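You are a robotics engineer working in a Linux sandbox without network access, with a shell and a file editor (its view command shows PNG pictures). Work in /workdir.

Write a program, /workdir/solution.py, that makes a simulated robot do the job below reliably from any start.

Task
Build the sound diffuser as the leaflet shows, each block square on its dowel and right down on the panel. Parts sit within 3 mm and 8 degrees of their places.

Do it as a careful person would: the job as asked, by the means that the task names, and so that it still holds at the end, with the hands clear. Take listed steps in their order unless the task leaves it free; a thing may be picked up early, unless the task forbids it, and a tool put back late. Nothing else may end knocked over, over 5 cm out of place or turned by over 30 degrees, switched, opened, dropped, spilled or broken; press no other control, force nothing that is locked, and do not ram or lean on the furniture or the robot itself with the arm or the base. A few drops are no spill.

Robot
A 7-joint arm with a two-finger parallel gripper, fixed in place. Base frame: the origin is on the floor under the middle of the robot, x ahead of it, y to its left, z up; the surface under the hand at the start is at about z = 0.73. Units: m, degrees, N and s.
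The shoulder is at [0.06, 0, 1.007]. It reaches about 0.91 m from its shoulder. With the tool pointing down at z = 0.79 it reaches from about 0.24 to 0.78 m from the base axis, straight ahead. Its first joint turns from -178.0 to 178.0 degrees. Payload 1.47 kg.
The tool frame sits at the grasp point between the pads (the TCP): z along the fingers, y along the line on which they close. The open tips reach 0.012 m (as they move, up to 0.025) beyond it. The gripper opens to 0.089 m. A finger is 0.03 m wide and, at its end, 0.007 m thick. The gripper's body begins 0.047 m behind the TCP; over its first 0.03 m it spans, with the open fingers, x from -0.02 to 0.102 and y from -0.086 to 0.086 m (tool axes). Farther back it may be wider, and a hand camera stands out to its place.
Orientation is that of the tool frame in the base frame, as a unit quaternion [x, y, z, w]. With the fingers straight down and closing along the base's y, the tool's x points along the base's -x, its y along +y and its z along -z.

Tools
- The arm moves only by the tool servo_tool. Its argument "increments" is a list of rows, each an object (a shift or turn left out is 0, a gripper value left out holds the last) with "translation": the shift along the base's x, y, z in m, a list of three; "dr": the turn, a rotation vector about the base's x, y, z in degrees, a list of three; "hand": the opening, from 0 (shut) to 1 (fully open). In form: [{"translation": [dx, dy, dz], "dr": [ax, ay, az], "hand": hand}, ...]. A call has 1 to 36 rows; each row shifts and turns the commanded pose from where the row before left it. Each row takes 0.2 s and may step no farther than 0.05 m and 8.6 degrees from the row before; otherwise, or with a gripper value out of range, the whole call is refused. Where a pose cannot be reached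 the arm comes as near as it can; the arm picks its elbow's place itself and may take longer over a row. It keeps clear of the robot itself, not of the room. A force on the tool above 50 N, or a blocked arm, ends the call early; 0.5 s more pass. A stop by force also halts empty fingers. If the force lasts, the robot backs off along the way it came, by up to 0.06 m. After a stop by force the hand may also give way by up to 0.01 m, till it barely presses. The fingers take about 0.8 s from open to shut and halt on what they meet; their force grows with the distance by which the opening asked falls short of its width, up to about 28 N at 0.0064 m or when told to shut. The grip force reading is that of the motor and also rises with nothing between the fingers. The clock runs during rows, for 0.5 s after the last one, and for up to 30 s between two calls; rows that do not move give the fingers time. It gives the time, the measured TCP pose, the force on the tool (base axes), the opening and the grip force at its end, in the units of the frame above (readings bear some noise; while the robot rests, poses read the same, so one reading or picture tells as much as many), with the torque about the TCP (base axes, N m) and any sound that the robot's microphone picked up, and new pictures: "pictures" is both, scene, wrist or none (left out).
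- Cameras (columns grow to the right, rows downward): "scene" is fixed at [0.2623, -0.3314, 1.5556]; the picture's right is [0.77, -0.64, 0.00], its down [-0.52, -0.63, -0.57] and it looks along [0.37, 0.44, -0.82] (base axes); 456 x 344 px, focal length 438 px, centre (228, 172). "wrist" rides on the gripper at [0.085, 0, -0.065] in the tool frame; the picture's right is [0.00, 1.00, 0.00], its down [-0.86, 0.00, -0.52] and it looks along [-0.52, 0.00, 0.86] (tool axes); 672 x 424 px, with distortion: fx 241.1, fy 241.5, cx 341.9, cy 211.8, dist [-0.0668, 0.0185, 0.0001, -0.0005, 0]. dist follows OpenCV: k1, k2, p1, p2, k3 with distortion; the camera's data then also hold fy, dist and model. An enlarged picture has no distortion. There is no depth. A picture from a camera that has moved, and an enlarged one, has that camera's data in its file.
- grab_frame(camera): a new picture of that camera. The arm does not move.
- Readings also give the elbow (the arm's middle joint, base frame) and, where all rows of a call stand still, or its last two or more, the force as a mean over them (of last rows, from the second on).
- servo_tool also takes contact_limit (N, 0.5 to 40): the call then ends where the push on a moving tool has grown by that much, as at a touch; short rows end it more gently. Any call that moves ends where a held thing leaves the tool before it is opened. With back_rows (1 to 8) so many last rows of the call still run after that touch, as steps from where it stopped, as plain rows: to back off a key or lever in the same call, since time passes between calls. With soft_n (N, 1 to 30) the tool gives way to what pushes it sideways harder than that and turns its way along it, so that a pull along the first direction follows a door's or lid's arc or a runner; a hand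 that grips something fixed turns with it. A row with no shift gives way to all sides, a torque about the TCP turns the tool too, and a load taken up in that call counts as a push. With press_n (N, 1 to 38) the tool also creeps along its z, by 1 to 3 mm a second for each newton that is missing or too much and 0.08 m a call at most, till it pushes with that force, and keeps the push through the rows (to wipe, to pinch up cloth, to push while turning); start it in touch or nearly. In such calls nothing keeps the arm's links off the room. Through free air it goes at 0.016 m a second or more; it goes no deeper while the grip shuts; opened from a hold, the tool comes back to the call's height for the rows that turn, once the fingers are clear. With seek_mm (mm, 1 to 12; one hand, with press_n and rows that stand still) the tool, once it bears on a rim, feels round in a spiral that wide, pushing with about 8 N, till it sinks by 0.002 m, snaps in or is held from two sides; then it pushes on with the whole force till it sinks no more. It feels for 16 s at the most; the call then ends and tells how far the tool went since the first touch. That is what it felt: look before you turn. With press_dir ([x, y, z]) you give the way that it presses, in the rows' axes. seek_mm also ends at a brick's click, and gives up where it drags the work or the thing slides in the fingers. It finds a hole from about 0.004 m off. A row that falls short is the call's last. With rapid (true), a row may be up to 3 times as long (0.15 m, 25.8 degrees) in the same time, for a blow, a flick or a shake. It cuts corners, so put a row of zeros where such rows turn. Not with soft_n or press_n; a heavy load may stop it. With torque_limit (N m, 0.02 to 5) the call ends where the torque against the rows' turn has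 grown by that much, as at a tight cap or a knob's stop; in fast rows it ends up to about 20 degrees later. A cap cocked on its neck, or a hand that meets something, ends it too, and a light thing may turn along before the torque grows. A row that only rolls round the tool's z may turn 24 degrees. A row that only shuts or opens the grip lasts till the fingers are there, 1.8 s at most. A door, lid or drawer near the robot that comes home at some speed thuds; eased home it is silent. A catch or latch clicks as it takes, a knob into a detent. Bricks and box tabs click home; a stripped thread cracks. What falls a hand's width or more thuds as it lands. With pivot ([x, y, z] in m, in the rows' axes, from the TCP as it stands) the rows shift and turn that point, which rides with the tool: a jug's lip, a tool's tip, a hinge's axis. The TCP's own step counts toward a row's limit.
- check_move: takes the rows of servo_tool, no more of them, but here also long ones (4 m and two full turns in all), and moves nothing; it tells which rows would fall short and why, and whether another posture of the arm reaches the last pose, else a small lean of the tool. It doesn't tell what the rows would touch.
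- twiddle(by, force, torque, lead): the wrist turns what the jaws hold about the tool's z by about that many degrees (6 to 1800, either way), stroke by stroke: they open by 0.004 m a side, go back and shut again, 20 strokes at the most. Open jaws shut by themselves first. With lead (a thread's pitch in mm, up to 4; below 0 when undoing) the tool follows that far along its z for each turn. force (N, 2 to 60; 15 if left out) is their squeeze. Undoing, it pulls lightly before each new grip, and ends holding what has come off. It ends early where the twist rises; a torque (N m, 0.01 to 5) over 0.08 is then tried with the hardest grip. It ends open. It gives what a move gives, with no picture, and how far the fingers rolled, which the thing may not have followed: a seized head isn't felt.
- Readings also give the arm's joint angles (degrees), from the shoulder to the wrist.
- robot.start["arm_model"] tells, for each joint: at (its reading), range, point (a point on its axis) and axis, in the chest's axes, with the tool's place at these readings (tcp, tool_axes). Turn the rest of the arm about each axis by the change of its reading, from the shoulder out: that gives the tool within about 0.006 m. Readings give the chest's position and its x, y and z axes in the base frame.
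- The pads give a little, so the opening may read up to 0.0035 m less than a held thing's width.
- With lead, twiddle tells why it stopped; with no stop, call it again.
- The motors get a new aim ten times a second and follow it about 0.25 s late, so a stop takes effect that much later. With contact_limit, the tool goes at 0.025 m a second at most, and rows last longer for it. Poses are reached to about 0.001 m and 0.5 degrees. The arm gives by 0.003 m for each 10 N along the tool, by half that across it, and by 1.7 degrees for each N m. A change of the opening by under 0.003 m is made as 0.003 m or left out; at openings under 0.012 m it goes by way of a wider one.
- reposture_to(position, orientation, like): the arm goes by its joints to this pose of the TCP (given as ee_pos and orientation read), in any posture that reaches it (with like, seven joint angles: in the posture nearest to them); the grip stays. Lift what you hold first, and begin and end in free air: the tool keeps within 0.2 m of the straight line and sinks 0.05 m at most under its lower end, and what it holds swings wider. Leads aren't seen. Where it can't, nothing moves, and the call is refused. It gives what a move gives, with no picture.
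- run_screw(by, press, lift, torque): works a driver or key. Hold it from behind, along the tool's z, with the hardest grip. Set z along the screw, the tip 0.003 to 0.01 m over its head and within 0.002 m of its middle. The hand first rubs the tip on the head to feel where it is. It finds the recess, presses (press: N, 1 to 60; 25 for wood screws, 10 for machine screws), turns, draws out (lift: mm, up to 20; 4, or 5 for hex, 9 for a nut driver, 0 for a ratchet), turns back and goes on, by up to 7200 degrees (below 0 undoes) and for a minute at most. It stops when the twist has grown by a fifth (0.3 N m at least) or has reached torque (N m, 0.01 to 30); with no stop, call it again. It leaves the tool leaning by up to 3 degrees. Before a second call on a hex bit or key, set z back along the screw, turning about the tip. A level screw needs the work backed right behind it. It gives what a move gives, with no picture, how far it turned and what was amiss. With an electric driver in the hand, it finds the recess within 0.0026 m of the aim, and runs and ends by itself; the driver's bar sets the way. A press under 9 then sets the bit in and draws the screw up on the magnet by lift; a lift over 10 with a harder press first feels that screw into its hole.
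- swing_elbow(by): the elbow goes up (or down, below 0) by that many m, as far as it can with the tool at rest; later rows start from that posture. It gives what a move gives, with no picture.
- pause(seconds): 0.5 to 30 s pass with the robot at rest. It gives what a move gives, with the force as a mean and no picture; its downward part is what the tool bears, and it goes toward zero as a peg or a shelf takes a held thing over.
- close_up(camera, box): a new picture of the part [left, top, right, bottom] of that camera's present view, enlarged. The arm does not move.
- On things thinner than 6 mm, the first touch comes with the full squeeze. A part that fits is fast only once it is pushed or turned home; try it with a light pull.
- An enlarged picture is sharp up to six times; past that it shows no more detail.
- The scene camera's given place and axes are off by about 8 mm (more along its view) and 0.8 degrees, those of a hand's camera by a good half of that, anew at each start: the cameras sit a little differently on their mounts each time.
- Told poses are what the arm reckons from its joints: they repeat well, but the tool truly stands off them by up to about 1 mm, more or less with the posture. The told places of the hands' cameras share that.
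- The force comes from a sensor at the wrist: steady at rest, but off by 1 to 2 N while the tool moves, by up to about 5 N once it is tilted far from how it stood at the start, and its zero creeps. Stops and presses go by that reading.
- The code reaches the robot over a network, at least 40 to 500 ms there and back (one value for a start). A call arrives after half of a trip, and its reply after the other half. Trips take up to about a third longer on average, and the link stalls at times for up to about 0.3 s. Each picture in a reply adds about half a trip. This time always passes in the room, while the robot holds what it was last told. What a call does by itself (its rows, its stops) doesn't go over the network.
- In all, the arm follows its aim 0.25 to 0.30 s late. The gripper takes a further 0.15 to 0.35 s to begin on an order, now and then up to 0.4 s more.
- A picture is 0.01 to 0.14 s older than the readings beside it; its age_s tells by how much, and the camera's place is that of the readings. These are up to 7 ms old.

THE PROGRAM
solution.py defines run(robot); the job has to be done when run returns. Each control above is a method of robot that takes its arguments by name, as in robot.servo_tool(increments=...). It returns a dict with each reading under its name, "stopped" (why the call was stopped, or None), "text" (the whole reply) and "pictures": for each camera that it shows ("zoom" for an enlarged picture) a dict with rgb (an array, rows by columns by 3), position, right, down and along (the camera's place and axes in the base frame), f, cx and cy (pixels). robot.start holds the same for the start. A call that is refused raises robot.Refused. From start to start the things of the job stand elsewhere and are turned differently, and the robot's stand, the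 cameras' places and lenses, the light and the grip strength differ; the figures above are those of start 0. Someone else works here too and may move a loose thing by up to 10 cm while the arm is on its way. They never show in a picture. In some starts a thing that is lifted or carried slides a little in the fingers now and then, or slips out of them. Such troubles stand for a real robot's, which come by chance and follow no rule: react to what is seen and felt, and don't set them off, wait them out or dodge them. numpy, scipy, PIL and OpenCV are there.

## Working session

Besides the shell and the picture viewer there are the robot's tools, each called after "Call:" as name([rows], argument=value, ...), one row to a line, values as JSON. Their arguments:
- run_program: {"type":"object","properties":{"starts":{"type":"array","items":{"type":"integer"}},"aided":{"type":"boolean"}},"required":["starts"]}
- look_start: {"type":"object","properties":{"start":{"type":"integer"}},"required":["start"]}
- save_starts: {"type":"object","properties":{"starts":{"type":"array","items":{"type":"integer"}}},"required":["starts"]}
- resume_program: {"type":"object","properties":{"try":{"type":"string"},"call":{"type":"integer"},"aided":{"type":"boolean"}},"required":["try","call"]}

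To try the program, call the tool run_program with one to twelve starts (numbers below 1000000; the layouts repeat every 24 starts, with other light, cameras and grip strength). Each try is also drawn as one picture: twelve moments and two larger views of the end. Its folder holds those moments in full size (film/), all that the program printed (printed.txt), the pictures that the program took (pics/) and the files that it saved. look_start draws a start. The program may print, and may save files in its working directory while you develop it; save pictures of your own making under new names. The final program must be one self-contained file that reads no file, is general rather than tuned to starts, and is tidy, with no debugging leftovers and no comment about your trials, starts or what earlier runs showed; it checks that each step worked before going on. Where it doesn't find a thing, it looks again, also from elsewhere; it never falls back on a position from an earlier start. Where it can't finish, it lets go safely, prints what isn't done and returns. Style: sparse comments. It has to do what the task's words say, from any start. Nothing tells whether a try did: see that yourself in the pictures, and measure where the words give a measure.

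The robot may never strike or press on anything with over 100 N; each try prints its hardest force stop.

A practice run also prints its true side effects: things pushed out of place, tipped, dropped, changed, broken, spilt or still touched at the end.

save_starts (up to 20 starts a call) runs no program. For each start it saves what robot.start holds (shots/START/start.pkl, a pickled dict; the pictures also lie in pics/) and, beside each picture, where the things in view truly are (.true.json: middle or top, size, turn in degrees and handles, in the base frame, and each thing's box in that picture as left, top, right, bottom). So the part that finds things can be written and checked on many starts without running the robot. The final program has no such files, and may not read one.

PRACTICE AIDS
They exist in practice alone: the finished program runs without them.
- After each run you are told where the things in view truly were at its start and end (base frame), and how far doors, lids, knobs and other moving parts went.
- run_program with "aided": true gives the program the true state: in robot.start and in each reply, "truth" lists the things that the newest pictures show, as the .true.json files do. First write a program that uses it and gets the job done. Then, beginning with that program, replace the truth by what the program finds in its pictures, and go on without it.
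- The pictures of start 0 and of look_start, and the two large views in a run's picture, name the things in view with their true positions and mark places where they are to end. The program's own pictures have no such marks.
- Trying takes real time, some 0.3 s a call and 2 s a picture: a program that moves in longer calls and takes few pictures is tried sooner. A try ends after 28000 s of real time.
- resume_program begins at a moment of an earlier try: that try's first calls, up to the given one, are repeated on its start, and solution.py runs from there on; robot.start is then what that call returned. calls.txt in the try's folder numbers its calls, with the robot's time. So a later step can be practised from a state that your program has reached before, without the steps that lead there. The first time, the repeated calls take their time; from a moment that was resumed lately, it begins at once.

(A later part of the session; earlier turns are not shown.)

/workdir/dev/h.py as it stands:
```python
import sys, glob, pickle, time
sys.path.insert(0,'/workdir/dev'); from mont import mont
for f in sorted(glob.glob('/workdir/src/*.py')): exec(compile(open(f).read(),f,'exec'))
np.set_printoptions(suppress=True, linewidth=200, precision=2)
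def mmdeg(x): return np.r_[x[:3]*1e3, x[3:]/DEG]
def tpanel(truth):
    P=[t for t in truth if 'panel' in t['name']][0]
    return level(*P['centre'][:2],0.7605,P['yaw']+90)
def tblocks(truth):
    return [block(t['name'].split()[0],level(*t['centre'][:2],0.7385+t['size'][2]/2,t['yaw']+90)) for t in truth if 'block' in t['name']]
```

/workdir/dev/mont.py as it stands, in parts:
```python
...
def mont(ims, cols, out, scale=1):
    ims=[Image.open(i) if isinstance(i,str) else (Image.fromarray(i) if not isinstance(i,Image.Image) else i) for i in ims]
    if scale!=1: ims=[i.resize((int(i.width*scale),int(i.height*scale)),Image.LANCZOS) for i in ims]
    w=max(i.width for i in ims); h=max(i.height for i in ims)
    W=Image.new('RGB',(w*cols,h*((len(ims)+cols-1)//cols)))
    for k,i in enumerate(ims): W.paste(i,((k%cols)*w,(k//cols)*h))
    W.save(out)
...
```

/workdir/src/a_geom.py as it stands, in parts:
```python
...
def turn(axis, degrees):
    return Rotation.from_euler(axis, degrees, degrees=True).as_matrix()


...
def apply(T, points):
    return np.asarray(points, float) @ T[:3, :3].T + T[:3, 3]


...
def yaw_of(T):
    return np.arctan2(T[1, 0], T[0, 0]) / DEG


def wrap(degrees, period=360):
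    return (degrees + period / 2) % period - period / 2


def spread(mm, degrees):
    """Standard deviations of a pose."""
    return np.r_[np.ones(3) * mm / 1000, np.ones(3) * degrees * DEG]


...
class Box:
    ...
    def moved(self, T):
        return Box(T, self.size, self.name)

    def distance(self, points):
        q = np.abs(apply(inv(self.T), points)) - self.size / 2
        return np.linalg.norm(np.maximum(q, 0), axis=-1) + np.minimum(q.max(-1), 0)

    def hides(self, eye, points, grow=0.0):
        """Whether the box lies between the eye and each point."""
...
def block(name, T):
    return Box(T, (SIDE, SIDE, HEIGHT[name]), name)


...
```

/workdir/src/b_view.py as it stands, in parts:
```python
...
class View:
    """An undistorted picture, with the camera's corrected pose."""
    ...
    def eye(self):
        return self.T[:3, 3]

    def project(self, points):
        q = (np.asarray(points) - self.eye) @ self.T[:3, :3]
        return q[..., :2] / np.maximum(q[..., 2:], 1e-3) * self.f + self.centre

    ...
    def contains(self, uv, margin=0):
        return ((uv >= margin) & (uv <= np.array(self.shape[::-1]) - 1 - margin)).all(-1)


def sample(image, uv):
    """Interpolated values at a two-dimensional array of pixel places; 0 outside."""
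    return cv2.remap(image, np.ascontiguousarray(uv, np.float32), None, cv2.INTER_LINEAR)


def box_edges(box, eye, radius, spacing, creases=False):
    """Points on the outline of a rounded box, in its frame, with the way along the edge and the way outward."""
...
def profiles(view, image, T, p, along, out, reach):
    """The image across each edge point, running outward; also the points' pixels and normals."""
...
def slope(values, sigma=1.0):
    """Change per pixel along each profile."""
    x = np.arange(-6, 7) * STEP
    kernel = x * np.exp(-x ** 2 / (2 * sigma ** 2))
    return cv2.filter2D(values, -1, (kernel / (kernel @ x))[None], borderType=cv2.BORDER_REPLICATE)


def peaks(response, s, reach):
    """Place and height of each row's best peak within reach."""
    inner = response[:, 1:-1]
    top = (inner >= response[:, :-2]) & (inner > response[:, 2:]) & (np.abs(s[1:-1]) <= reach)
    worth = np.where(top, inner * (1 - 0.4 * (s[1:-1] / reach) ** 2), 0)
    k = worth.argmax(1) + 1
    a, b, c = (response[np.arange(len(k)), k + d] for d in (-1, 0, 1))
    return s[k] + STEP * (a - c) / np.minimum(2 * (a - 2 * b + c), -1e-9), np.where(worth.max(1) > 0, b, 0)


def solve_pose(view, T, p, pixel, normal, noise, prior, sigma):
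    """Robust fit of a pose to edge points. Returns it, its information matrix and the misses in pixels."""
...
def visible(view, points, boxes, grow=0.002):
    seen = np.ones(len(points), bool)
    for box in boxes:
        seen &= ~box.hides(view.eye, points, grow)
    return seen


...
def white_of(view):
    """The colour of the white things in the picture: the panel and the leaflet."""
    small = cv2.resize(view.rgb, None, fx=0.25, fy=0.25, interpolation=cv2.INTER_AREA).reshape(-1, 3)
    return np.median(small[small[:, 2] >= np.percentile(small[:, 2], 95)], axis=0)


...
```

View /workdir/pics/a.png

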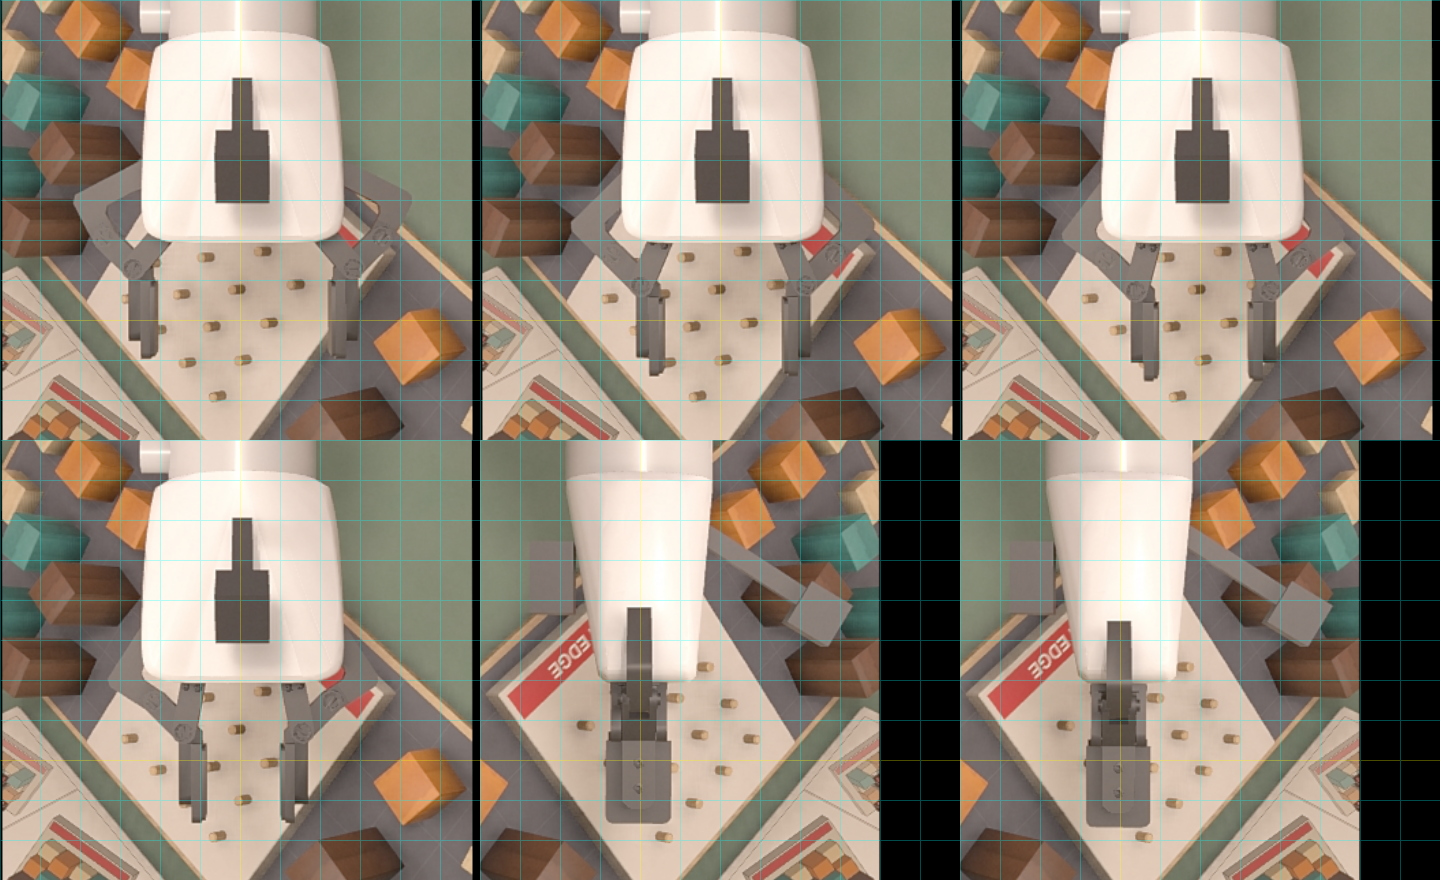

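```bash
cd /workdir
cat > src/c_colour.py <<'E'

# ---------------------------------------------------------------- colours and the leaflet

# Typical shades against the panel's white: log(r/g), log(g/b), log(g).
PALETTE = {
    'cream': [(0.08, 0.18, 0.0), (0.13, 0.23, -0.7), (0.17, 0.29, -1.4)],
    'orange': [(0.43, 0.43, -0.45), (0.50, 0.65, -0.9), (0.56, 0.95, -1.2), (0.55, 0.58, -2.0)],
    'teal': [(-0.50, 0.0, -0.5), (-0.68, 0.0, -1.3), (-0.35, 0.02, -2.0)],
    'brown': [(0.20, 0.12, -1.0), (0.33, 0.25, -1.4), (0.38, 0.32, -2.0), (0.22, 0.14, -2.2)],
    'mat': [(-0.04, -0.11, -1.1), (-0.01, -0.06, -1.8)],
    'table': [(-0.21, 0.12, -0.6), (-0.18, 0.13, -1.2)],
    'white': [(0.0, 0.01, 0.0), (0.04, 0.06, -0.7)],
    'red': [(1.3, -0.05, -1.6), (0.7, -0.07, -0.8), (0.25, -0.08, -0.2)],
    'black': [(0.02, 0.02, -2.2)],
}
KIND = {name: k for k, name in enumerate(PALETTE)}


def shades(rgb, white):
    r, g, b = np.moveaxis(np.log(cv2.GaussianBlur(rgb, (0, 0), 1) / white + 0.03), 2, 0)
    return np.dstack([r - g, g - b, g]).astype(np.float32)


def classify(shade):
    """The index in PALETTE of each pixel's colour."""
    weights = np.float32([1, 1, 0.15])
    samples = np.concatenate(list(PALETTE.values())).astype(np.float32) * weights
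    kinds = np.repeat(np.arange(len(PALETTE)), [len(v) for v in PALETTE.values()])
    return kinds[(shade * weights @ samples.T - (samples ** 2).sum(1) / 2).argmax(-1)]


def quads(mask):
    """The four-cornered patches of a mask, with their corners clockwise."""
    for contour in cv2.findContours(mask, cv2.RETR_LIST, cv2.CHAIN_APPROX_SIMPLE)[0]:
        hull = cv2.convexHull(contour)
        corners = cv2.approxPolyDP(hull, 0.04 * cv2.arcLength(hull, True), True)
        if len(corners) == 4 and cv2.contourArea(contour) > max(900, 0.85 * cv2.contourArea(hull)):
            yield corners[:, 0].astype(np.float32)


def read_plan(view, white):
    """The leaflet's view from above as {cell: colour}: a 4 by 4 grid with the red label below it."""
    shade = shades(view.rgb, white)
    kinds = classify(shade)
    square = np.float32([(0, 0), (4, 0), (4, 4), (0, 4)])
    inside = np.float32(list(itertools.product(np.linspace(0.25, 0.75, 6), repeat=2)))
    below = np.float32(list(itertools.product(np.linspace(0.2, 3.8, 12), np.linspace(4.1, 5.0, 10))))

    def values(image, points, warp):
        u, v = cv2.perspectiveTransform(points[None], warp)[0].round().astype(int).T
        return image[v.clip(0, view.shape[0] - 1), u.clip(0, view.shape[1] - 1)]

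    for limit in np.arange(0.12, 0.36, 0.03):
        mask = (np.hypot(shade[..., 0], shade[..., 1]) > limit) & (kinds != KIND['red'])
        mask = cv2.morphologyEx(mask.astype(np.uint8), cv2.MORPH_CLOSE, np.ones((3, 3)))
        for corners, k in itertools.product(quads(cv2.morphologyEx(mask, cv2.MORPH_OPEN, np.ones((5, 5)))), range(4)):
            warp = cv2.getPerspectiveTransform(square, np.roll(corners, k, 0))
            votes = {cell: np.bincount(values(kinds, inside + np.float32(cell[::-1]), warp), minlength=4)[:4]
                     for cell in itertools.product(range(4), repeat=2)}
            plan = {cell: list(HEIGHT)[v.argmax()] for cell, v in votes.items() if v.max() > 0.75 * len(inside)}
            labelled = (values(kinds, below, warp) == KIND['red']).mean() > 0.15
            if labelled and sorted(plan.values()) == sorted(list(HEIGHT) * 4):
                read_plan.last = np.roll(corners, k, 0), limit
                return plan
    return None
E
cat > dev/p1.py <<'E'
exec(open('dev/h.py').read())
COL=np.uint8([(255,230,150),(255,130,0),(0,200,200),(130,60,30),(60,60,120),(0,120,0),(255,255,255),(255,0,0),(0,0,0)])
ims=[]
for d in sorted(glob.glob('runs/008*')):
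    L=pickle.load(open(d+'/log.pkl','rb')); X,P=pickle.load(open(d+'/X.pkl','rb'))
    W=white_of(View(L[0]['pic'])); v=View(L[1]['pic'],X); t=time.time()
    p=read_plan(v,W); s=shades(v.rgb,W)
    print(d,p and ''.join(p[c][0] for c in sorted(p)),round(time.time()-t,2))
    ims.append(COL[classify(s)])
    if p:
        c,lim=read_plan.last
        ok,rv,tv=cv2.solvePnP(np.float32([(0,0,0),(4,0,0),(4,4,0),(0,4,0)]),c,np.array([[v.f,0,v.centre[0]],[0,v.f,v.centre[1]],[0,0,1]]),None)
        R=v.T[:3,:3]@cv2.Rodrigues(rv)[0]; print(lim,R[:,0],R[:,1],'lean',np.degrees(np.arccos(-R[2,1])))
    # leaflet foot
    v=View(L[0]['pic'],X); k=classify(shades(v.rgb,W)); g=np.stack(np.meshgrid(np.arange(.13,.3,.002),np.arange(-.3,.3,.03),indexing='ij'),-1)
    q=apply(P,np.dstack([g,np.full(g.shape[:2],-.03)])); w=sample((k==6).astype(np.float32),v.project(q))>.5
    print((.13+.002*w.argmax(0))*1000*w.any(0))
mont(ims[:4],2,'pics/a.png')
E
python3 dev/p1.py
```

```text
runs/008_start24 tbobbctootbccoct 0.09
0.12 [ 0.01 -1.   -0.  ] [-0.51 -0.   -0.86] lean 30.96306882641562
[  0.   0.   0. 164. 164. 164. 164. 164. 164. 164. 162. 162. 162. 162. 160. 160. 160. 144.   0. 134.]
runs/008_start25 tbobbctootbccoct 0.05
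0.12 [ 0.   -1.   -0.01] [-0.5   0.01 -0.87] lean 29.790217540389957
[  0.   0. 222. 180. 172. 170. 168. 168. 166. 166. 164. 134. 162. 162. 160. 158. 136. 156. 212.   0.]
runs/008_start26 tbobbctootbccoct 0.05
0.12 [-0.01 -1.    0.01] [-0.49 -0.   -0.87] lean 29.546285783135684
[  0.   0.   0.   0. 148. 168. 166. 166. 164. 164. 134. 134. 134. 160. 160. 160. 158. 144. 168.   0.]
runs/008_start28 tbobbctootbccoct 0.04
0.12 [ 0.07 -1.   -0.01] [-0.52 -0.03 -0.85] lean 31.622067825148193
[222. 194. 192. 190. 188. 186. 184. 182. 180. 178. 178. 174. 172. 170. 168. 188. 232.   0. 134.   0.]
runs/008_start3 tbobbctootbccoct 0.04
0.12 [-0.07 -1.   -0.  ] [-0.51  0.04 -0.86] lean 30.579616957109685
[  0.   0. 256. 198. 158. 158. 160. 132. 166. 166. 168. 170. 170. 134. 174. 134. 132. 180. 186. 240.]
runs/008_start36 tbobbctootbccoct 0.04
0.12 [-0.04 -1.   -0.  ] [-0.51  0.02 -0.86] lean 30.843953557818544
[  0.   0. 246. 152. 134. 154. 134. 160. 162. 134. 166. 134. 172. 172. 174. 178. 134. 182. 134. 258.]
runs/008_start37 tbobbctootbccoct 0.04
0.12 [ 0.05 -1.   -0.02] [-0.51 -0.01 -0.86] lean 30.48292262414498
[  0.   0. 236. 196. 184. 182. 180. 178. 134. 134. 134. 134. 134. 172. 170. 168. 166. 166. 208.   0.]
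runs/008_start46 tbobbctootbccoct 0.04
0.12 [ 0.01 -1.   -0.04] [-0.51  0.03 -0.86] lean 31.01750928754243
[  0.   0.   0.   0.   0. 174. 176. 178. 180. 182. 184. 186. 188. 190. 194. 136. 174. 174. 202. 130.]
```

View /workdir/pics/a.png

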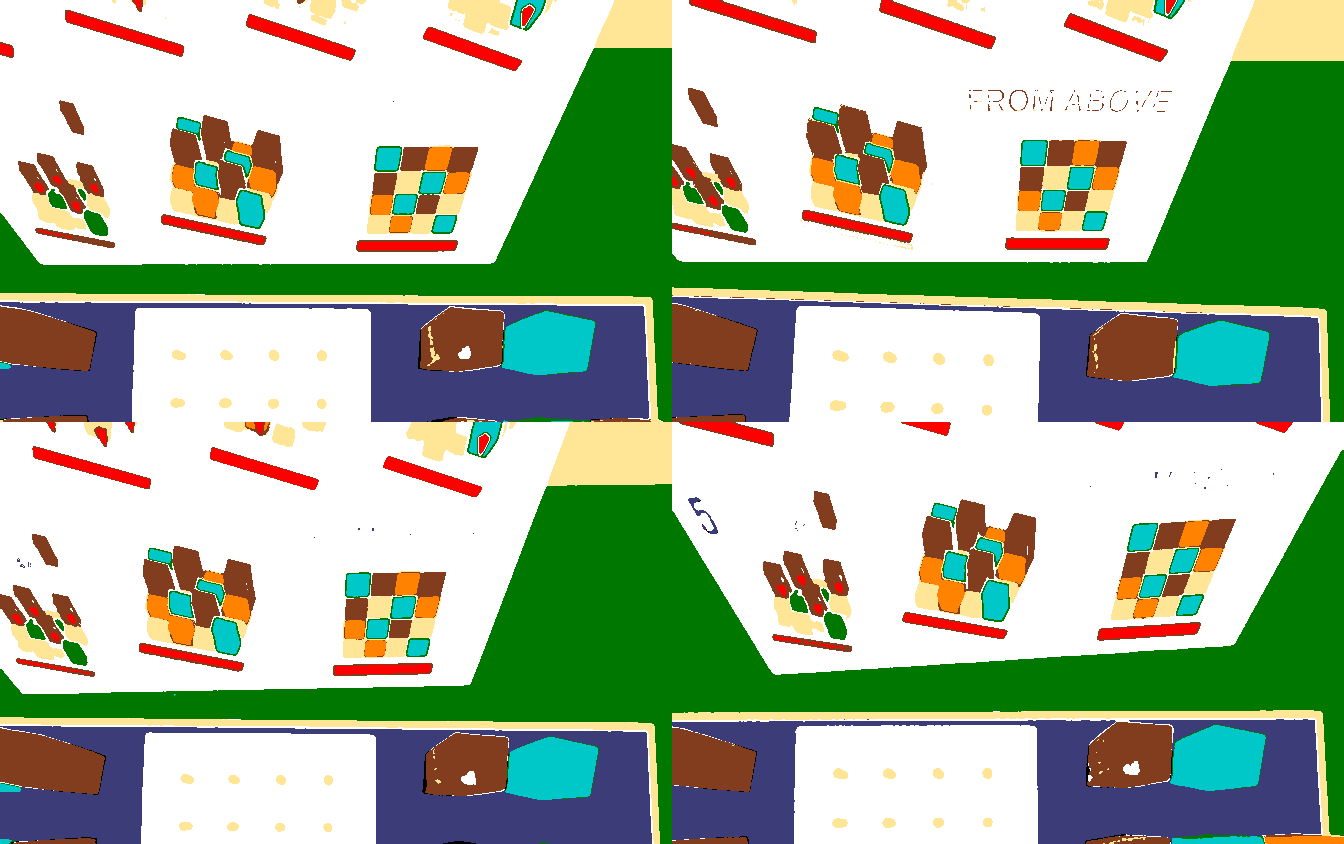

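```bash
cd /workdir && cat > src/d_blocks.py <<'E'

# ---------------------------------------------------------------- finding blocks

# Each edge of a box: its two corners, and the faces to its left and right as (axis, side).
EDGES = [(a, b) for a, b in itertools.combinations(range(8), 2) if (SIGNS[a] != SIGNS[b]).sum() == 1]
FLANKS = np.array([np.cross(SIGNS[a] + SIGNS[b], SIGNS[b] - SIGNS[a]) // 4 for a, b in EDGES])
MIDDLES = np.array([(SIGNS[a] + SIGNS[b]) // 2 for a, b in EDGES])


def outline_sums(view, running, poses, size):
    """For many poses of a box: the sum of an image within its outline, from the image's running sums; and the area."""
    uv = view.project(SIGNS * size / 2 @ poses[:, :3, :3].transpose(0, 2, 1) + poses[:, None, :3, 3])
    o = ((view.eye - poses[:, :3, 3])[:, None] @ poses[:, :3, :3])
    sense = ((o * MIDDLES > size / 2) * MIDDLES * FLANKS).sum(-1)
    a, b = uv[:, [e[0] for e in EDGES]], uv[:, [e[1] for e in EDGES]]
    rise = sense * (b - a)[..., 1]
    line = a[:, :, None] + (b - a)[:, :, None] * np.linspace(0.05, 0.95, 10)[:, None]
    line[..., 0] = line[..., 0].clip(-1, view.shape[1] - 1)
    values = sample(running, line.reshape(len(poses), -1, 2)).reshape(line.shape[:3])
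    return (rise * values.mean(2)).sum(1), (rise * (a + b)[..., 0] / 2).sum(1)


def paint(view, boxes, grow=0.0):
    mask = np.zeros(view.shape, np.uint8)
    for box in boxes:
        corners = box.corners(grow)
        if ((corners - view.eye) @ view.T[:3, 2]).min() > 0.005:
            cv2.fillConvexPoly(mask, cv2.convexHull((view.project(corners) * 8).astype(np.int32)), 1, shift=3)
    return mask > 0


class Evidence:
    """What some views say for and against one more block of a colour, given the boxes that are known."""

    def __init__(self, views, name, known):
        self.views, self.name, self.size = views, name, np.array([SIDE, SIDE, HEIGHT[name]])
        self.weights = []
        for view in views:
            mine = view.kinds == KIND[name]
            weight = np.where(mine, 1.0, np.where(view.kinds < len(HEIGHT), -0.25, -1.0))
            weight[mine & paint(view, [b for b in known if b.name == name], 0.001) | view.hidden] = 0
            self.weights.append(weight.astype(np.float32))
        self.running = [w.cumsum(1) for w in self.weights]

    def cover(self, poses, grow=0.0):
        """The share of the outline that the colour fills, less what speaks against it; a mean over the views."""
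        sums = [outline_sums(v, r, poses, self.size + 2 * grow) for v, r in zip(self.views, self.running)]
        return sum(s for s, _ in sums), sum(a for _, a in sums)

    def refine(self, T, sigma, rounds=7, count=120):
        """Random search for the best pose near T; sigma is in the base's axes."""
        random = np.random.default_rng(0)
        for k in range(rounds):
            steps = random.normal(size=(count, 6)) * sigma * 0.12 ** (k / rounds)
            steps[0] = 0
            poses = np.tile(T, (count, 1, 1))
            poses[:, :3, :3] = Rotation.from_rotvec(steps[:, 3:]).as_matrix() @ T[:3, :3]
            poses[:, :3, 3] += steps[:, :3]
            T = poses[self.cover(poses)[0].argmax()]
        return T

    def search(self, poses):
        """The best of many poses, after refining."""
        near = np.zeros(len(poses), bool)
        for view, weight in zip(self.views, self.weights):
            around = cv2.blur((weight > 0).astype(np.float32), (15, 15))
            u, v = view.project(poses[:, :3, 3]).round().astype(int).T
            near |= around[v.clip(0, view.shape[0] - 1), u.clip(0, view.shape[1] - 1)] > 0.3
        poses = poses[near]
        if not len(poses):
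            return None
        total, area = np.concatenate([self.cover(poses[k:k + 4000]) for k in range(0, len(poses), 4000)], 1)
        return self.refine(poses[(total / np.maximum(area, 1)).argmax()], FLAT)


FLAT = spread(np.array([4, 4, 0]), np.array([0, 0, 12]))


def support(views, box, others):
    """The share of a block's outline that is in plain sight, and the share of that which has its colour."""
    whole = seen = agree = 0
    for view in views:
        reach = np.linalg.norm(box.at - view.eye)
        nearer = [b for b in others if np.linalg.norm(b.at[:2] - view.eye[:2]) < np.linalg.norm(box.at[:2] - view.eye[:2])]
        mask = paint(view, [box], -0.001) & ~view.hidden & ~paint(view, nearer)
        whole += outline_sums(view, view.rgb[..., 0], box.T[None], box.size - 0.002)[1][0]
        seen += mask.sum()
        agree += (view.kinds[mask] == KIND[box.name]).sum()
    return seen / max(whole, 1), agree / max(seen, 1)


def fit_block(view, box, sigma, in_front=(), slack=0.003):
    """Fits a block to its edges; sigma is in its own axes. Returns it and the share of the edges that agree."""
    image = np.dstack([view.rgb, view.kinds == KIND[box.name]]).astype(np.float32)
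    T, share = box.T, 0.0
    scale = view.f / np.linalg.norm(box.at - view.eye)
    for reach in np.geomspace(max(slack * scale, 2.5), max(0.0005 * scale, 2), 4):
        p, along, out, crease = box_edges(box.moved(T), view.eye, BLOCK_ROUND, 0.002, creases=True)
        values, s, uv, normal, ok = profiles(view, image, T, p, along, out, reach)
        ok &= visible(view, apply(T, p), in_front, 0.0)
        level_ = cv2.blur(values[..., :3].mean(2), (9, 1)) + 20
        change = np.linalg.norm(slope(values[..., :3]), axis=2) / level_
        mine = cv2.blur(values[..., 3], (7, 1))
        inner, outer = np.roll(mine, 6, 1), np.roll(mine, -6, 1)
        gate = cv2.dilate(np.where(crease[:, None], inner * outer, inner * (1 - outer)), np.ones((1, 5))) > 0.5
        offset, height = peaks(change, s, reach, gate)
        good = ok & (height > 0.025)
        if good.sum() < 12:
            return box, 0.0
        pixel = uv + normal * offset[:, None]
        noise = np.where(crease, 0.0015, 0.0006) * scale
        T, _, miss = solve_pose(view, T, p[good], pixel[good], normal[good], noise[good], box.T, sigma)
        share = ((np.abs(miss) < max(0.0005 * scale, 0.8)) & ~crease[good]).sum() / max((ok & ~crease).sum(), 30)
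    fit_block.last = (pixel[good], miss, crease[good])
    return box.moved(T), share
E
python3 - <<'E'
import re
s=open('/workdir/src/b_view.py').read()
s=s.replace('''def peaks(response, s, reach):
    """Place and height of each row's best peak within reach."""
    inner = response[:, 1:-1]
    top = (inner >= response[:, :-2]) & (inner > response[:, 2:]) & (np.abs(s[1:-1]) <= reach)
''','''def peaks(response, s, reach, allowed=True):
    """Place and height of each row's best peak within reach."""
    inner = response[:, 1:-1]
    top = (inner >= response[:, :-2]) & (inner > response[:, 2:]) & ((np.abs(s) <= reach) & allowed)[..., 1:-1]
''')
open('/workdir/src/b_view.py','w').write(s)
E
cat > dev/d1.py <<'E'
exec(open('dev/h.py').read())
def draw(v,boxes,im=None,col=(0,255,0)):
    im=v.rgb.astype(np.uint8).copy() if im is None else im
    for b in boxes:
        uv=v.project(b.corners())
        for a,c in EDGES: cv2.line(im,tuple((uv[a]*8).astype(int).tolist()),tuple((uv[c]*8).astype(int).tolist()),col,1,cv2.LINE_AA,3)
    return im
ims=[]
for d in sorted(glob.glob('runs/008*')):
    L=pickle.load(open(d+'/log.pkl','rb')); X,P=pickle.load(open(d+'/X.pkl','rb'))
    B={}
    for l in L:
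        for b in tblocks(l['rr']['truth']): B[tuple(b.at.round(2))]=b
    B=list(B.values()); W=white_of(View(L[0]['pic'])); t=time.time()
    V=[View(l['pic'],X) for l in L if l['tag'] in('survey','side')][:int(sys.argv[1])]
    for v in V: v.kinds=classify(shades(v.rgb,W)); v.hidden=np.zeros(v.shape,bool)
    known=[]; sc=[]
    for name in list(HEIGHT)[::-1]:
        g=np.array(list(itertools.product(np.arange(-.25,.15,.008),np.arange(-.48,.48,.008),(0,22,45,67))))
        poses=np.tile(np.eye(4),(len(g),1,1)); poses[:,:3,:3]=turn('z',g[:,2:]); poses[:,:2,3]=g[:,:2]; poses[:,2,3]=HEIGHT[name]/2-.022
        poses=P@poses
        for k in range(5):
            e=Evidence(V,name,known); T=e.search(poses)
            if T is None: break
            s,a=e.cover(T[None]); s2,a2=e.cover(T[None],.005); sc.append((s/a)[0])
            if k==4: print('   extra',name,(s/a),(s2-s)/(a2-a)); break
            known.append(block(name,T))
    print(d,round(time.time()-t,1),np.array(sc))
    er=[]
    for b in known:
        q=min(B,key=lambda q:np.linalg.norm(q.at-b.at))
        if np.linalg.norm(q.at-b.at)<.05: er.append(np.r_[(b.at-q.at)[:2]*1e3,wrap(yaw_of(b.T)-yaw_of(q.T),90)])
    er=np.array(er); print('  n',len(er),'mean',er.mean(0),'max',abs(er-er.mean(0)).max(0))
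    ims.append(draw(V[0],known)[:260])
mont(ims,2,'pics/a.png')
E
python3 dev/d1.py 3;python3 dev/d1.py 1
```

```text
   extra brown [-0.43] [0.07]
   extra teal [-0.44] [-0.3]
   extra orange [-0.48] [-0.44]
   extra cream [-0.75] [-0.16]
runs/008_start24 2.4 [-0.43 -0.43 -0.43 -0.43 -0.43 -0.44 -0.44 -0.44 -0.44 -0.44 -0.48 -0.48 -0.48 -0.48 -0.48 -0.75 -0.75 -0.75 -0.75 -0.75]
   extra brown [-0.68] [0.17]
   extra teal [-0.86] [-0.45]
   extra orange [-0.96] [-0.77]
   extra cream [-1.33] [-0.13]
runs/008_start24 0.6 [-1.01 -0.96 -0.87 -0.81 -0.68 -1.05 -0.92 -0.85 -0.88 -0.86 -0.96 -0.96 -0.96 -0.96 -0.96 -1.2  -1.14 -1.14 -1.34 -1.33]
  n 1 mean [47.19  1.05 26.26] max [0. 0. 0.]
   extra brown [-0.84] [-0.66]
   extra teal [-0.83] [-0.62]
   extra orange [-0.98] [-0.75]
   extra cream [-0.94] [-0.85]
runs/008_start25 0.6 [-0.97 -0.98 -0.72 -1.04 -0.84 -0.86 -0.92 -0.95 -0.88 -0.83 -0.98 -0.98 -0.98 -0.98 -0.98 -0.96 -0.85 -0.9  -0.91 -0.94]
  n 1 mean [-36.85  29.03   7.  ] max [0. 0. 0.]
   extra brown [-1.] [-0.43]
   extra teal [-1.1] [0.33]
   extra orange [-0.94] [-0.78]
   extra cream [-0.88] [-0.56]
runs/008_start26 0.6 [-0.78 -0.8  -0.61 -1.12 -1.   -0.84 -0.8  -1.14 -0.87 -1.1  -0.94 -0.94 -0.94 -0.94 -0.94 -1.06 -1.01 -0.98 -0.96 -0.88]
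  n 2 mean [44.73 14.28 12.04] max [ 5.04 15.58 24.67]
   extra brown [-0.82] [-0.39]
   extra teal [-0.95] [-0.82]
   extra orange [-0.81] [-0.59]
   extra cream [-1.48] [1.74]
runs/008_start28 0.6 [-0.68 -0.92 -0.93 -0.73 -0.82 -0.93 -0.95 -0.95 -0.95 -0.95 -0.84 -0.81 -0.78 -0.75 -0.81 -1.56 -0.95 -1.45 -0.87 -1.48]
  n 2 mean [38.03  7.72 -4.92] max [ 0.26 22.87  5.99]
   extra brown [-1.01] [-0.72]
   extra teal [-0.91] [-0.59]
   extra orange [-0.94] [-0.82]
   extra cream [-0.86] [-0.21]
runs/008_start3 0.6 [-0.88 -1.01 -1.01 -1.01 -1.01 -0.92 -0.9  -0.91 -0.91 -0.91 -0.94 -0.94 -0.94 -0.94 -0.94 -0.95 -0.97 -0.9  -1.   -0.86]/workdir/dev/d1.py:33: RuntimeWarning: Mean of empty slice.
  er=np.array(er); print('  n',len(er),'mean',er.mean(0),'max',abs(er-er.mean(0)).max(0))
numpy/_core/_methods.py:144: RuntimeWarning: invalid value encountered in scalar divide
  ret = ret.dtype.type(ret / rcount)
Traceback (most recent call last):
  File "/workdir/dev/d1.py", line 33, in <module>
    er=np.array(er); print('  n',len(er),'mean',er.mean(0),'max',abs(er-er.mean(0)).max(0))
                                                                 ~~~~~~~~~~~~~~~~~~~~~~^^^
ValueError: zero-size array to reduction operation maximum which has no identity
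/workdir/dev/d1.py:33: RuntimeWarning: Mean of empty slice.
  er=np.array(er); print('  n',len(er),'mean',er.mean(0),'max',abs(er-er.mean(0)).max(0))
numpy/_core/_methods.py:144: RuntimeWarning: invalid value encountered in scalar divide
  ret = ret.dtype.type(ret / rcount)
Traceback (most recent call last):
  File "/workdir/dev/d1.py", line 33, in <module>
    er=np.array(er); print('  n',len(er),'mean',er.mean(0),'max',abs(er-er.mean(0)).max(0))
                                                                 ~~~~~~~~~~~~~~~~~~~~~~^^^
ValueError: zero-size array to reduction operation maximum which has no identity
```

```bash
cd /workdir && sed -i 's/np.cross(SIGNS\[a\] + SIGNS\[b\], SIGNS\[b\] - SIGNS\[a\]) \/\/ 4/np.cross(SIGNS[b] - SIGNS[a], SIGNS[a] + SIGNS[b]) \/\/ 4/' src/d_blocks.py && python3 dev/d1.py 3 2>&1 | grep -v extra; python3 dev/d1.py 1 2>&1 | cut -c1-170
```

```text
runs/008_start24 1.8 [ 0.77  0.72  0.64  0.61 -0.17  0.51  0.39  0.4   0.35  0.86  0.88  0.73  0.41  0.31  0.71  0.5   0.5   0.45  0.37]
  n 15 mean [0.53 0.88 0.82] max [ 1.87  5.79 20.25]
runs/008_start25 1.8 [ 0.72  0.67  0.56  0.45 -0.    0.37  0.34  0.33  0.28  0.91  0.88  0.58  0.37  0.69  0.5   0.44  0.49  0.08]
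  n 15 mean [ 0.   0.7 -0.7] max [1.94 4.61 6.23]
runs/008_start26 1.3 [ 0.8   0.74  0.7   0.63 -0.26  0.46  0.42  0.4   0.33  0.05  0.88  0.85  0.76  0.41  0.68  0.5   0.48  0.43  0.27]
  n 15 mean [ 0.93  1.41 -3.62] max [ 5.37  5.57 20.81]
runs/008_start28 1.3 [ 0.71  0.68  0.59  0.49 -0.02  0.4   0.47  0.32  0.33 -0.06  0.86  0.85  0.63  0.4   0.14  0.66  0.46  0.45  0.35  0.33]
  n 15 mean [ 1.33 -0.66 -2.21] max [5.84 5.25 6.2 ]
runs/008_start3 1.2 [0.75 0.73 0.6  0.57 0.16 0.39 0.38 0.37 0.34 0.84 0.83 0.69 0.39 0.69 0.51 0.48 0.42 0.53]
  n 15 mean [-0.14 -0.62 -1.17] max [3.29 5.61 5.53]
runs/008_start36 1.3 [0.85 0.73 0.7  0.71 0.12 0.57 0.39 0.38 0.26 0.88 0.87 0.69 0.4  0.16 0.7  0.64 0.44 0.38 0.29]
  n 15 mean [0.02 1.04 2.5 ] max [ 2.08  5.45 28.7 ]
runs/008_start37 1.6 [0.77 0.77 1.01 0.62 0.38 0.58 0.4  0.33 0.35 0.88 0.86 0.8  0.38 0.22 0.77 0.77 0.77 0.77 0.77]
  n 11 mean [-0.41  0.19  3.31] max [ 2.23  5.11 25.67]
runs/008_start46 1.5 [0.88 0.75 0.62 0.49 0.   0.43 0.47 0.36 0.34 0.88 0.87 0.82 0.38 0.13 0.71 0.53 0.51 0.51 0.13]
  n 15 mean [-0.73  0.56 -2.78] max [ 2.79  6.76 25.43]
   extra brown [0.34] [-0.34]
   extra cream [0.92] [0.59]
runs/008_start24 0.4 [1.1  0.89 0.87 0.86 0.34 0.95 0.77 0.77 0.78 0.87 0.88 0.83 0.71 0.97 0.93 0.75 0.74 0.92]
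  n 15 mean [ 0.77  0.91 -0.16] max [1.75 6.21 6.23]
   extra brown [0.38] [-0.24]
   extra cream [0.77] [-0.77]
runs/008_start25 0.4 [1.   0.92 0.95 0.98 0.38 0.97 0.76 0.62 0.47 0.92 0.89 0.86 0.49 0.97 0.97 1.01 0.88 0.77]
  n 14 mean [-0.24  1.35  0.7 ] max [1.53 9.99 9.39]
   extra cream [0.86] [-0.44]
runs/008_start26 0.4 [0.9  0.87 0.9  0.86 0.95 0.92 0.84 0.71 0.83 0.89 0.86 0.81 0.93 0.94 0.75 0.58 0.86]
  n 15 mean [ 0.51  1.86 -1.83] max [ 0.8   6.92 10.62]
   extra brown [-0.57] [-0.87]
   extra orange [0.57] [-0.08]
   extra cream [0.38] [-1.39]
runs/008_start28 0.4 [ 0.87  0.93  0.87  0.75 -0.57  0.99  0.93  0.61  0.47  0.87  0.8   0.81  0.87  0.57  0.8   0.75  0.76  0.31  0.38]
  n 15 mean [ 0.88 -0.59  0.46] max [ 3.51  4.53 12.53]
   extra brown [0.55] [-0.08]
   extra cream [0.99] [0.74]
runs/008_start3 0.4 [0.91 0.88 0.86 0.82 0.55 0.85 0.8  0.78 0.74 0.81 0.84 0.77 0.71 0.91 0.89 0.71 0.71 0.99]
  n 15 mean [-0.66  0.15 -0.11] max [3.19 5.23 4.47]
   extra brown [-0.21] [-0.81]
   extra orange [0.49] [-0.07]
   extra cream [0.88] [0.43]
runs/008_start36 0.4 [ 0.93  0.88  0.92  0.82 -0.21  1.03  0.95  0.58  0.43  0.89  0.84  0.92  0.74  0.49  0.78  0.75  0.75  0.27  0.88]
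  n 15 mean [ 0.69  1.5  -0.19] max [2.1  4.15 9.6 ]
   extra brown [0.31] [-0.1]
   extra cream [0.84] [-0.76]
runs/008_start37 0.5 [1.11 1.02 0.97 0.94 0.31 0.95 0.9  0.59 0.54 0.87 0.86 0.87 0.51 0.94 0.95 0.89 0.8  0.84]
  n 14 mean [-0.09 -0.55 -0.32] max [2.38 3.54 5.27]
   extra brown [-0.02] [-0.71]
   extra cream [0.61] [0.03]
runs/008_start46 0.4 [ 0.93  0.93  0.92  0.82 -0.02  0.88  0.77  0.72  0.62  0.89  0.84  0.85  0.55  0.99  0.99  0.94  0.81  0.61]
  n 15 mean [-0.61  0.91 -0.57] max [1.83 8.35 9.57]
```

```bash
cd /workdir && cat > /tmp/e.py <<'E'
s=open('/workdir/src/d_blocks.py').read()
a=s.index('# Each edge of a box'); b=s.index('def fit_block')
s=s[:a]+'''EDGES = np.array([(a, b) for a, b in itertools.combinations(range(8), 2) if (SIGNS[a] != SIGNS[b]).sum() == 1])
MIDDLES = SIGNS[EDGES].mean(1)
FLANKS = np.cross(np.diff(SIGNS[EDGES], axis=1)[:, 0], MIDDLES) / 2  # which way round each face runs along an edge
FLAT = spread(np.array([4, 4, 0]), np.array([0, 0, 12]))


def outline_sums(view, running, poses, size):
    """For many poses of a box: the sum of an image within its outline, from its running sums along the rows."""
    uv = view.project(SIGNS * size / 2 @ poses[:, :3, :3].transpose(0, 2, 1) + poses[:, None, :3, 3])
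    eye = (view.eye - poses[:, :3, 3])[:, None] @ poses[:, :3, :3]
    sense = ((eye * MIDDLES > size / 2) * MIDDLES * FLANKS).sum(-1)
    a, b = uv[:, EDGES[:, 0]], uv[:, EDGES[:, 1]]
    line = (a[:, :, None] + (b - a)[:, :, None] * np.linspace(0.05, 0.95, 10)[:, None]).reshape(len(poses), -1, 2)
    middle = np.dstack([np.broadcast_to(uv[..., :1].mean(1), line.shape[:2]), line[..., 1]])
    ends = [sample(running, q.clip((-1, -1), (view.shape[1] - 1, view.shape[0]))) for q in (line, middle)]
    return (sense * (b - a)[..., 1] * (ends[0] - ends[1]).reshape(len(poses), -1, 10).mean(2)).sum(1)


def outline(view, box, grow=0.0):
    return cv2.convexHull(view.project(box.corners(grow)).astype(np.float32))


def paint(view, boxes, grow=0.0):
    mask = np.zeros(view.shape, np.uint8)
    for box in boxes:
        if ((box.corners(grow) - view.eye) @ view.T[:3, 2]).min() > 0.005:
            cv2.fillConvexPoly(mask, (outline(view, box, grow) * 8).astype(np.int32), 1, shift=3)
    return mask > 0


def in_front_of(view, box, others):
    """The boxes that may hide a part of this one."""
    def sign(other):
        return other.distance(view.eye + (box.corners() - view.eye) * 0.9).min() < \\
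            other.distance(view.eye + (box.corners() - view.eye) * 1.0).min()
    points = np.r_[box.corners(), apply(box.T, MIDDLES * box.size / 2)]
    return [other for other in others if other.hides(view.eye, points).any()]


class Evidence:
    """What some views say for and against one more block of a colour, given the boxes that are known."""

    def __init__(self, views, name, known, near=None):
        self.views, self.name, self.size = views, name, np.array([SIDE, SIDE, HEIGHT[name]])
        self.mine, self.running = [], []
        for view in views:
            mine = view.kinds == KIND[name]
            weight = np.where(mine, 1.0, np.where(view.kinds < len(HEIGHT), -0.25 if near is None else -1.0, -1.0))
            weight[mine & paint(view, [b for b in known if b.name == name], 0.001) | view.hidden] = 0
            if near is not None:
                weight[paint(view, in_front_of(view, near, known))] = 0
            self.mine.append(np.float32(weight > 0))
            self.running.append([np.float32(w.cumsum(1)) for w in (weight, weight > 0, weight != 0)])

    def sums(self, poses, which, grow=0.0):
        return sum(outline_sums(v, r[which], poses, self.size + 2 * grow) for v, r in zip(self.views, self.running))

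    def merit(self, poses):
        """How well the colour fills each outline, less how far it spills over."""
        area, wider = self.sums(poses, 2), self.sums(poses, 2, 0.005)
        spill = (self.sums(poses, 1, 0.005) - self.sums(poses, 1)) / np.maximum(wider - area, 50)
        least = sum(0.6 * SIDE * min(self.size) * (v.f / np.linalg.norm(poses[:, :3, 3] - v.eye, axis=1)) ** 2
                    for v in self.views) / len(self.views)
        return self.sums(poses, 0) / np.maximum(area, least) - spill

    def refine(self, T, sigma=FLAT, rounds=7, count=120):
        """Random search for the best pose near T; sigma is in the base's axes."""
        random = np.random.default_rng(0)
        for k in range(rounds):
            steps = random.normal(size=(count, 6)) * sigma * 0.12 ** (k / rounds)
            steps[0] = 0
            poses = np.tile(T, (count, 1, 1))
            poses[:, :3, :3] = Rotation.from_rotvec(steps[:, 3:]).as_matrix() @ T[:3, :3]
            poses[:, :3, 3] += steps[:, :3]
            T = poses[self.sums(poses, 0).argmax()]
        return T

    def search(self, poses):
        """The best of many poses, refined, and its merit."""
        likely = np.zeros(len(poses), bool)
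        for view, mine in zip(self.views, self.mine):
            uv = view.project(poses[:, :3, 3])
            u, v = uv[view.contains(uv)].round().astype(int).T
            likely[view.contains(uv)] |= cv2.blur(mine, (15, 15))[v, u] > 0.3
        poses = poses[likely]
        if not len(poses):
            return None, 0.0
        merits = np.concatenate([self.merit(poses[k:k + 2000]) for k in range(0, len(poses), 2000)])
        T = self.refine(poses[merits.argmax()])
        return T, self.merit(T[None])[0]


def support(views, box, others):
    """The share of a block's outline that is in plain sight, and the share of that which has its colour."""
    best = seen = agree = 0
    for view in views:
        mask = paint(view, [box], -0.001) & ~view.hidden & ~paint(view, in_front_of(view, box, others))
        best = max(best, mask.sum() / max(cv2.contourArea(outline(view, box, -0.001)), 1))
        seen += mask.sum()
        agree += (view.kinds[mask] == KIND[box.name]).sum()
    return best, agree / max(seen, 1)


'''+s[b:]
s=s.replace('''    def sign(other):
        return other.distance(view.eye + (box.corners() - view.eye) * 0.9).min() < \\
            other.distance(view.eye + (box.corners() - view.eye) * 1.0).min()
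''','')
open('/workdir/src/d_blocks.py','w').write(s)
s=open('/workdir/dev/d1.py').read()
s=s.replace("T=e.search(poses)","T,m=e.search(poses)").replace("s,a=e.cover(T[None]); s2,a2=e.cover(T[None],.005); sc.append((s/a)[0])","sc.append(m)").replace("print('   extra',name,(s/a),(s2-s)/(a2-a)); break","sc[-1]=-abs(m)-10; break")
s=s.replace("    print(d,round","    for k,b in enumerate(known): known[k]=b.moved(Evidence(V,b.name,known[:k]+known[k+1:],b).refine(b.T))\n    print(d,round")
open('/workdir/dev/d1.py','w').write(s)
s=open('/workdir/dev/d1.py').read()
a=s.index('def draw'); b=s.index('ims=[]')
open('/workdir/dev/h.py','a').write(s[a:b]+"COL=np.uint8([(255,230,150),(255,130,0),(0,200,200),(130,60,30),(60,60,120),(0,120,0),(255,255,255),(255,0,0),(0,0,0)])\n")
E
python3 /tmp/e.py; python3 dev/d1.py 3 2>&1 ; python3 dev/d1.py 1 2>&1 | cut -c1-170
```

```text
runs/008_start24 4.7 [  0.89   0.85   0.91   0.88 -10.17   0.88   0.8    0.63   0.52   0.81   0.72   0.9    0.83 -10.13   0.79   0.76   0.84   0.68 -10.08]
  n 15 mean [ 0.52  1.16 -0.69] max [1.85 6.04 7.65]
runs/008_start25 6.2 [  0.95   0.95   0.93   0.95 -10.31   0.8    0.76   0.67   0.56   0.86   0.74   0.92   0.75   0.82   0.76   0.73   0.69 -10.27]
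  n 15 mean [-0.15  0.91  0.01] max [2.85 4.66 5.7 ]
runs/008_start26 4.6 [  0.88   0.88   0.91   0.92 -10.63   0.86   0.76   0.62   0.49   0.82   0.73   0.86   0.85   0.75   0.8    0.73   0.68 -10.28]
  n 15 mean [0.33 1.66 0.17] max [1.58 4.87 5.08]
runs/008_start28 5.4 [  0.9    0.96   0.93   0.9  -10.26   0.98   0.86   0.65   0.54   0.84   0.7    0.86   0.83 -10.3    0.77   0.69   0.65   0.64 -10.3 ]
  n 15 mean [ 0.77 -0.65 -0.48] max [2.07 4.89 6.81]
runs/008_start3 5.8 [  0.89   0.93   0.87   0.9  -10.17   0.81   0.77   0.51   0.56   0.8    0.68   0.84   0.77   0.8    0.82   0.73   0.7  -10.33]
  n 15 mean [-0.1  -0.68  0.23] max [ 3.57  4.61 10.21]
runs/008_start36 7.7 [  0.93   0.9    0.9    0.87 -10.08   0.82   0.68   0.6    0.36   0.84   0.75   0.78   0.88 -10.13   0.68   0.67   0.68   0.67 -10.18]
  n 15 mean [0.08 1.22 0.61] max [1.76 5.05 7.73]
runs/008_start37 7.0 [  0.92   0.88   0.92   0.9  -10.04   0.8    0.79   0.55   0.53   0.85   0.84   0.85   0.75 -10.31   0.77   0.81   0.73   0.7  -10.27]
  n 15 mean [-0.11  0.1  -1.23] max [1.83 5.21 5.82]
runs/008_start46 7.7 [  0.89   0.86   0.9    0.91 -10.38   0.77   0.77   0.54   0.47   0.84   0.78   0.91   0.77 -10.29   0.8    0.86   0.72   0.58 -10.28]
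  n 15 mean [-0.51  0.72 -1.41] max [2.07 6.48 6.71]
runs/008_start24 1.9 [  0.87   0.8    0.83   0.86 -10.12   0.83   0.74   0.76   0.74   0.87   0.86   0.85   0.72   0.83   0.86   0.73   0.69 -10.18]
  n 15 mean [ 0.52  0.93 -1.1 ] max [1.86 6.64 6.04]
runs/008_start25 1.9 [  0.91   0.92   0.9    0.85 -10.17   0.82   0.9    0.59   0.42   0.9    0.9    0.85   0.47   0.82   0.77   0.59   0.71 -10.23]
  n 15 mean [-0.61  1.17 -0.34] max [1.76 9.17 5.79]
runs/008_start26 1.4 [  0.85   0.84   0.85   0.82   0.9    0.85   0.87   0.69   0.88   0.89   0.87   0.81   0.86   0.83   0.74   0.55 -10.  ]
  n 15 mean [ 0.4   1.45 -0.77] max [1.16 6.63 6.46]
runs/008_start28 2.4 [  0.86   0.87   0.83   0.72 -10.62   0.91   0.89   0.65   0.46   0.84   0.8    0.62   0.87 -10.3    0.72   0.71   0.53   0.27 -10.42]
  n 15 mean [ 0.79 -0.4   0.03] max [1.49 6.27 8.89]
runs/008_start3 1.8 [  0.86   0.86   0.92   0.81 -10.25   0.84   0.71   0.81   0.72   0.79   0.85   0.76   0.69   0.82   0.84   0.74   0.66 -10.07]
  n 15 mean [-0.72 -0.01 -0.46] max [3.6  5.54 6.51]
runs/008_start36 1.7 [  0.88   0.88   0.86   0.81 -10.27   0.91   0.91   0.55   0.39   0.85   0.91   0.68   0.79 -10.17   0.76   0.67   0.6    0.22 -10.18]
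  n 15 mean [0.29 1.8  0.13] max [1.96 4.01 9.07]
runs/008_start37 2.2 [  0.94   0.87   0.92   0.88 -10.02   0.89   0.89   0.57   0.5    0.87   0.83   0.84   0.52   0.83   0.79   0.63   0.75 -10.29]
  n 15 mean [-0.36  0.13 -0.77] max [1.25 9.45 5.78]
runs/008_start46 1.6 [  0.87   0.9    0.86   0.81 -10.19   0.84   0.76   0.72   0.57   0.87   0.86   0.87   0.59   0.79   0.73   0.8    0.73 -10.33]
  n 15 mean [-0.71  0.92 -0.25] max [ 1.12  8.08 13.11]
```

View /workdir/pics/a.png

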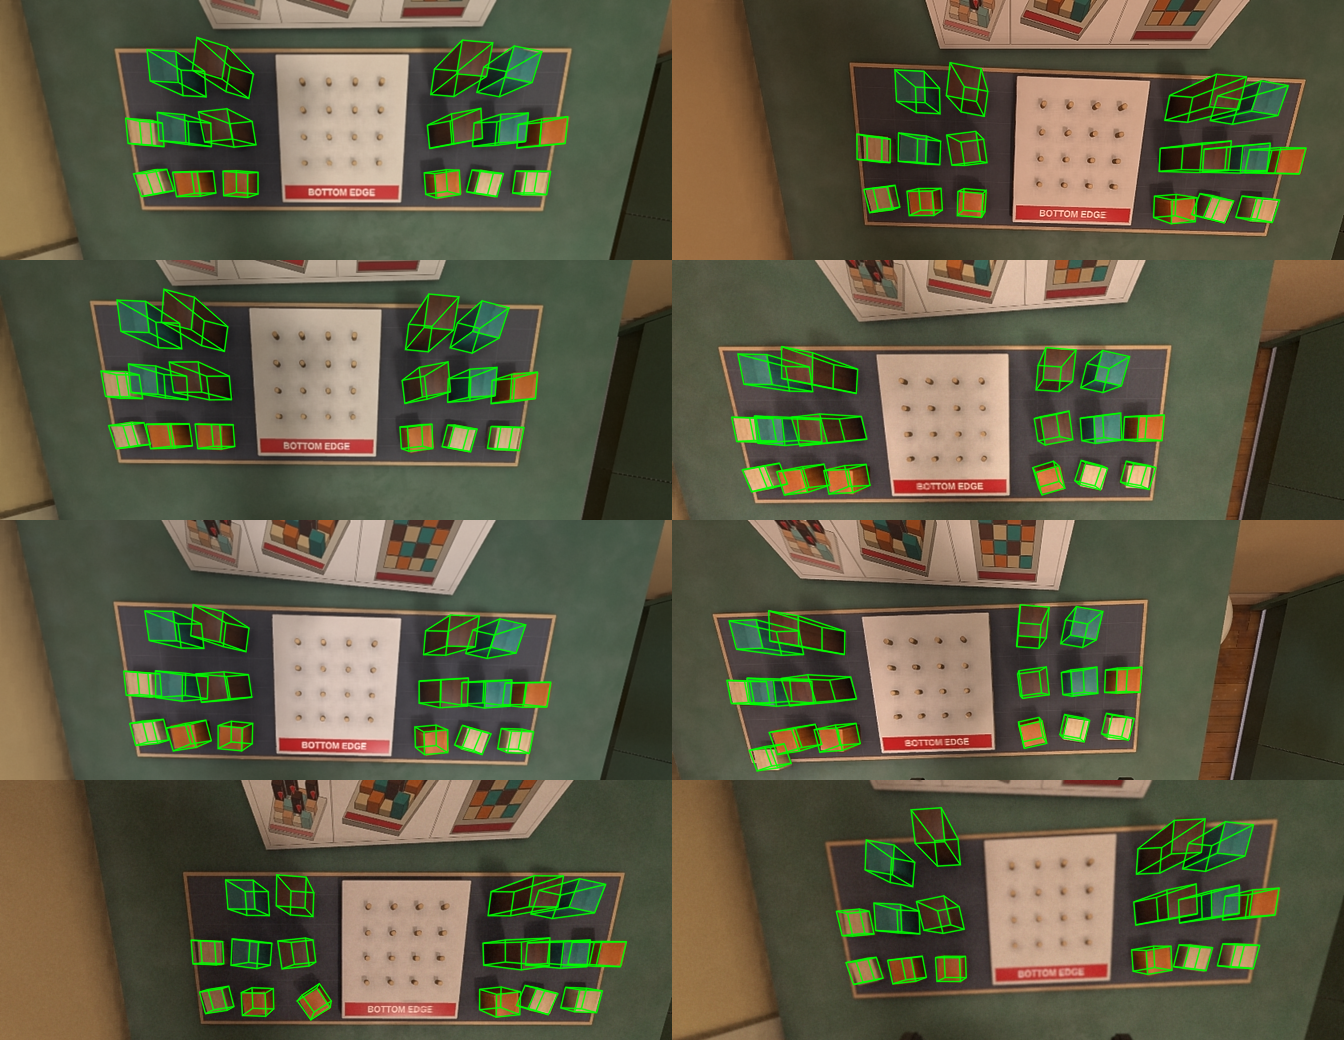

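```bash
cd /workdir && cat > dev/c2.py <<'E'
exec(open('dev/h.py').read())
ims=[]
for d in ('runs/008_start25','runs/008_start36','runs/008_start46'):
    L=pickle.load(open(d+'/log.pkl','rb')); W=white_of(View(L[0]['pic']))
    for l in [l for l in L if l['tag'] in('survey','side')][:3:2]:
        v=View(l['pic']); ims+=[COL[classify(shades(v.rgb,W))][:260]]
L=pickle.load(open('runs/007_start0/log.pkl','rb')); W=white_of(View(L[0]['pic']))
for l in [l for l in L if l['tag']=='hoverz'][::3]+[l for l in L if l['tag']=='hoverz'][-1:]:
    v=View(l['pic']); ims+=[v.rgb.astype(np.uint8)[60:320],COL[classify(shades(v.rgb,W))][60:320]]
mont(ims,2,'pics/a.png',0.9)
E
python3 dev/c2.py
```

```text
(no output)
```

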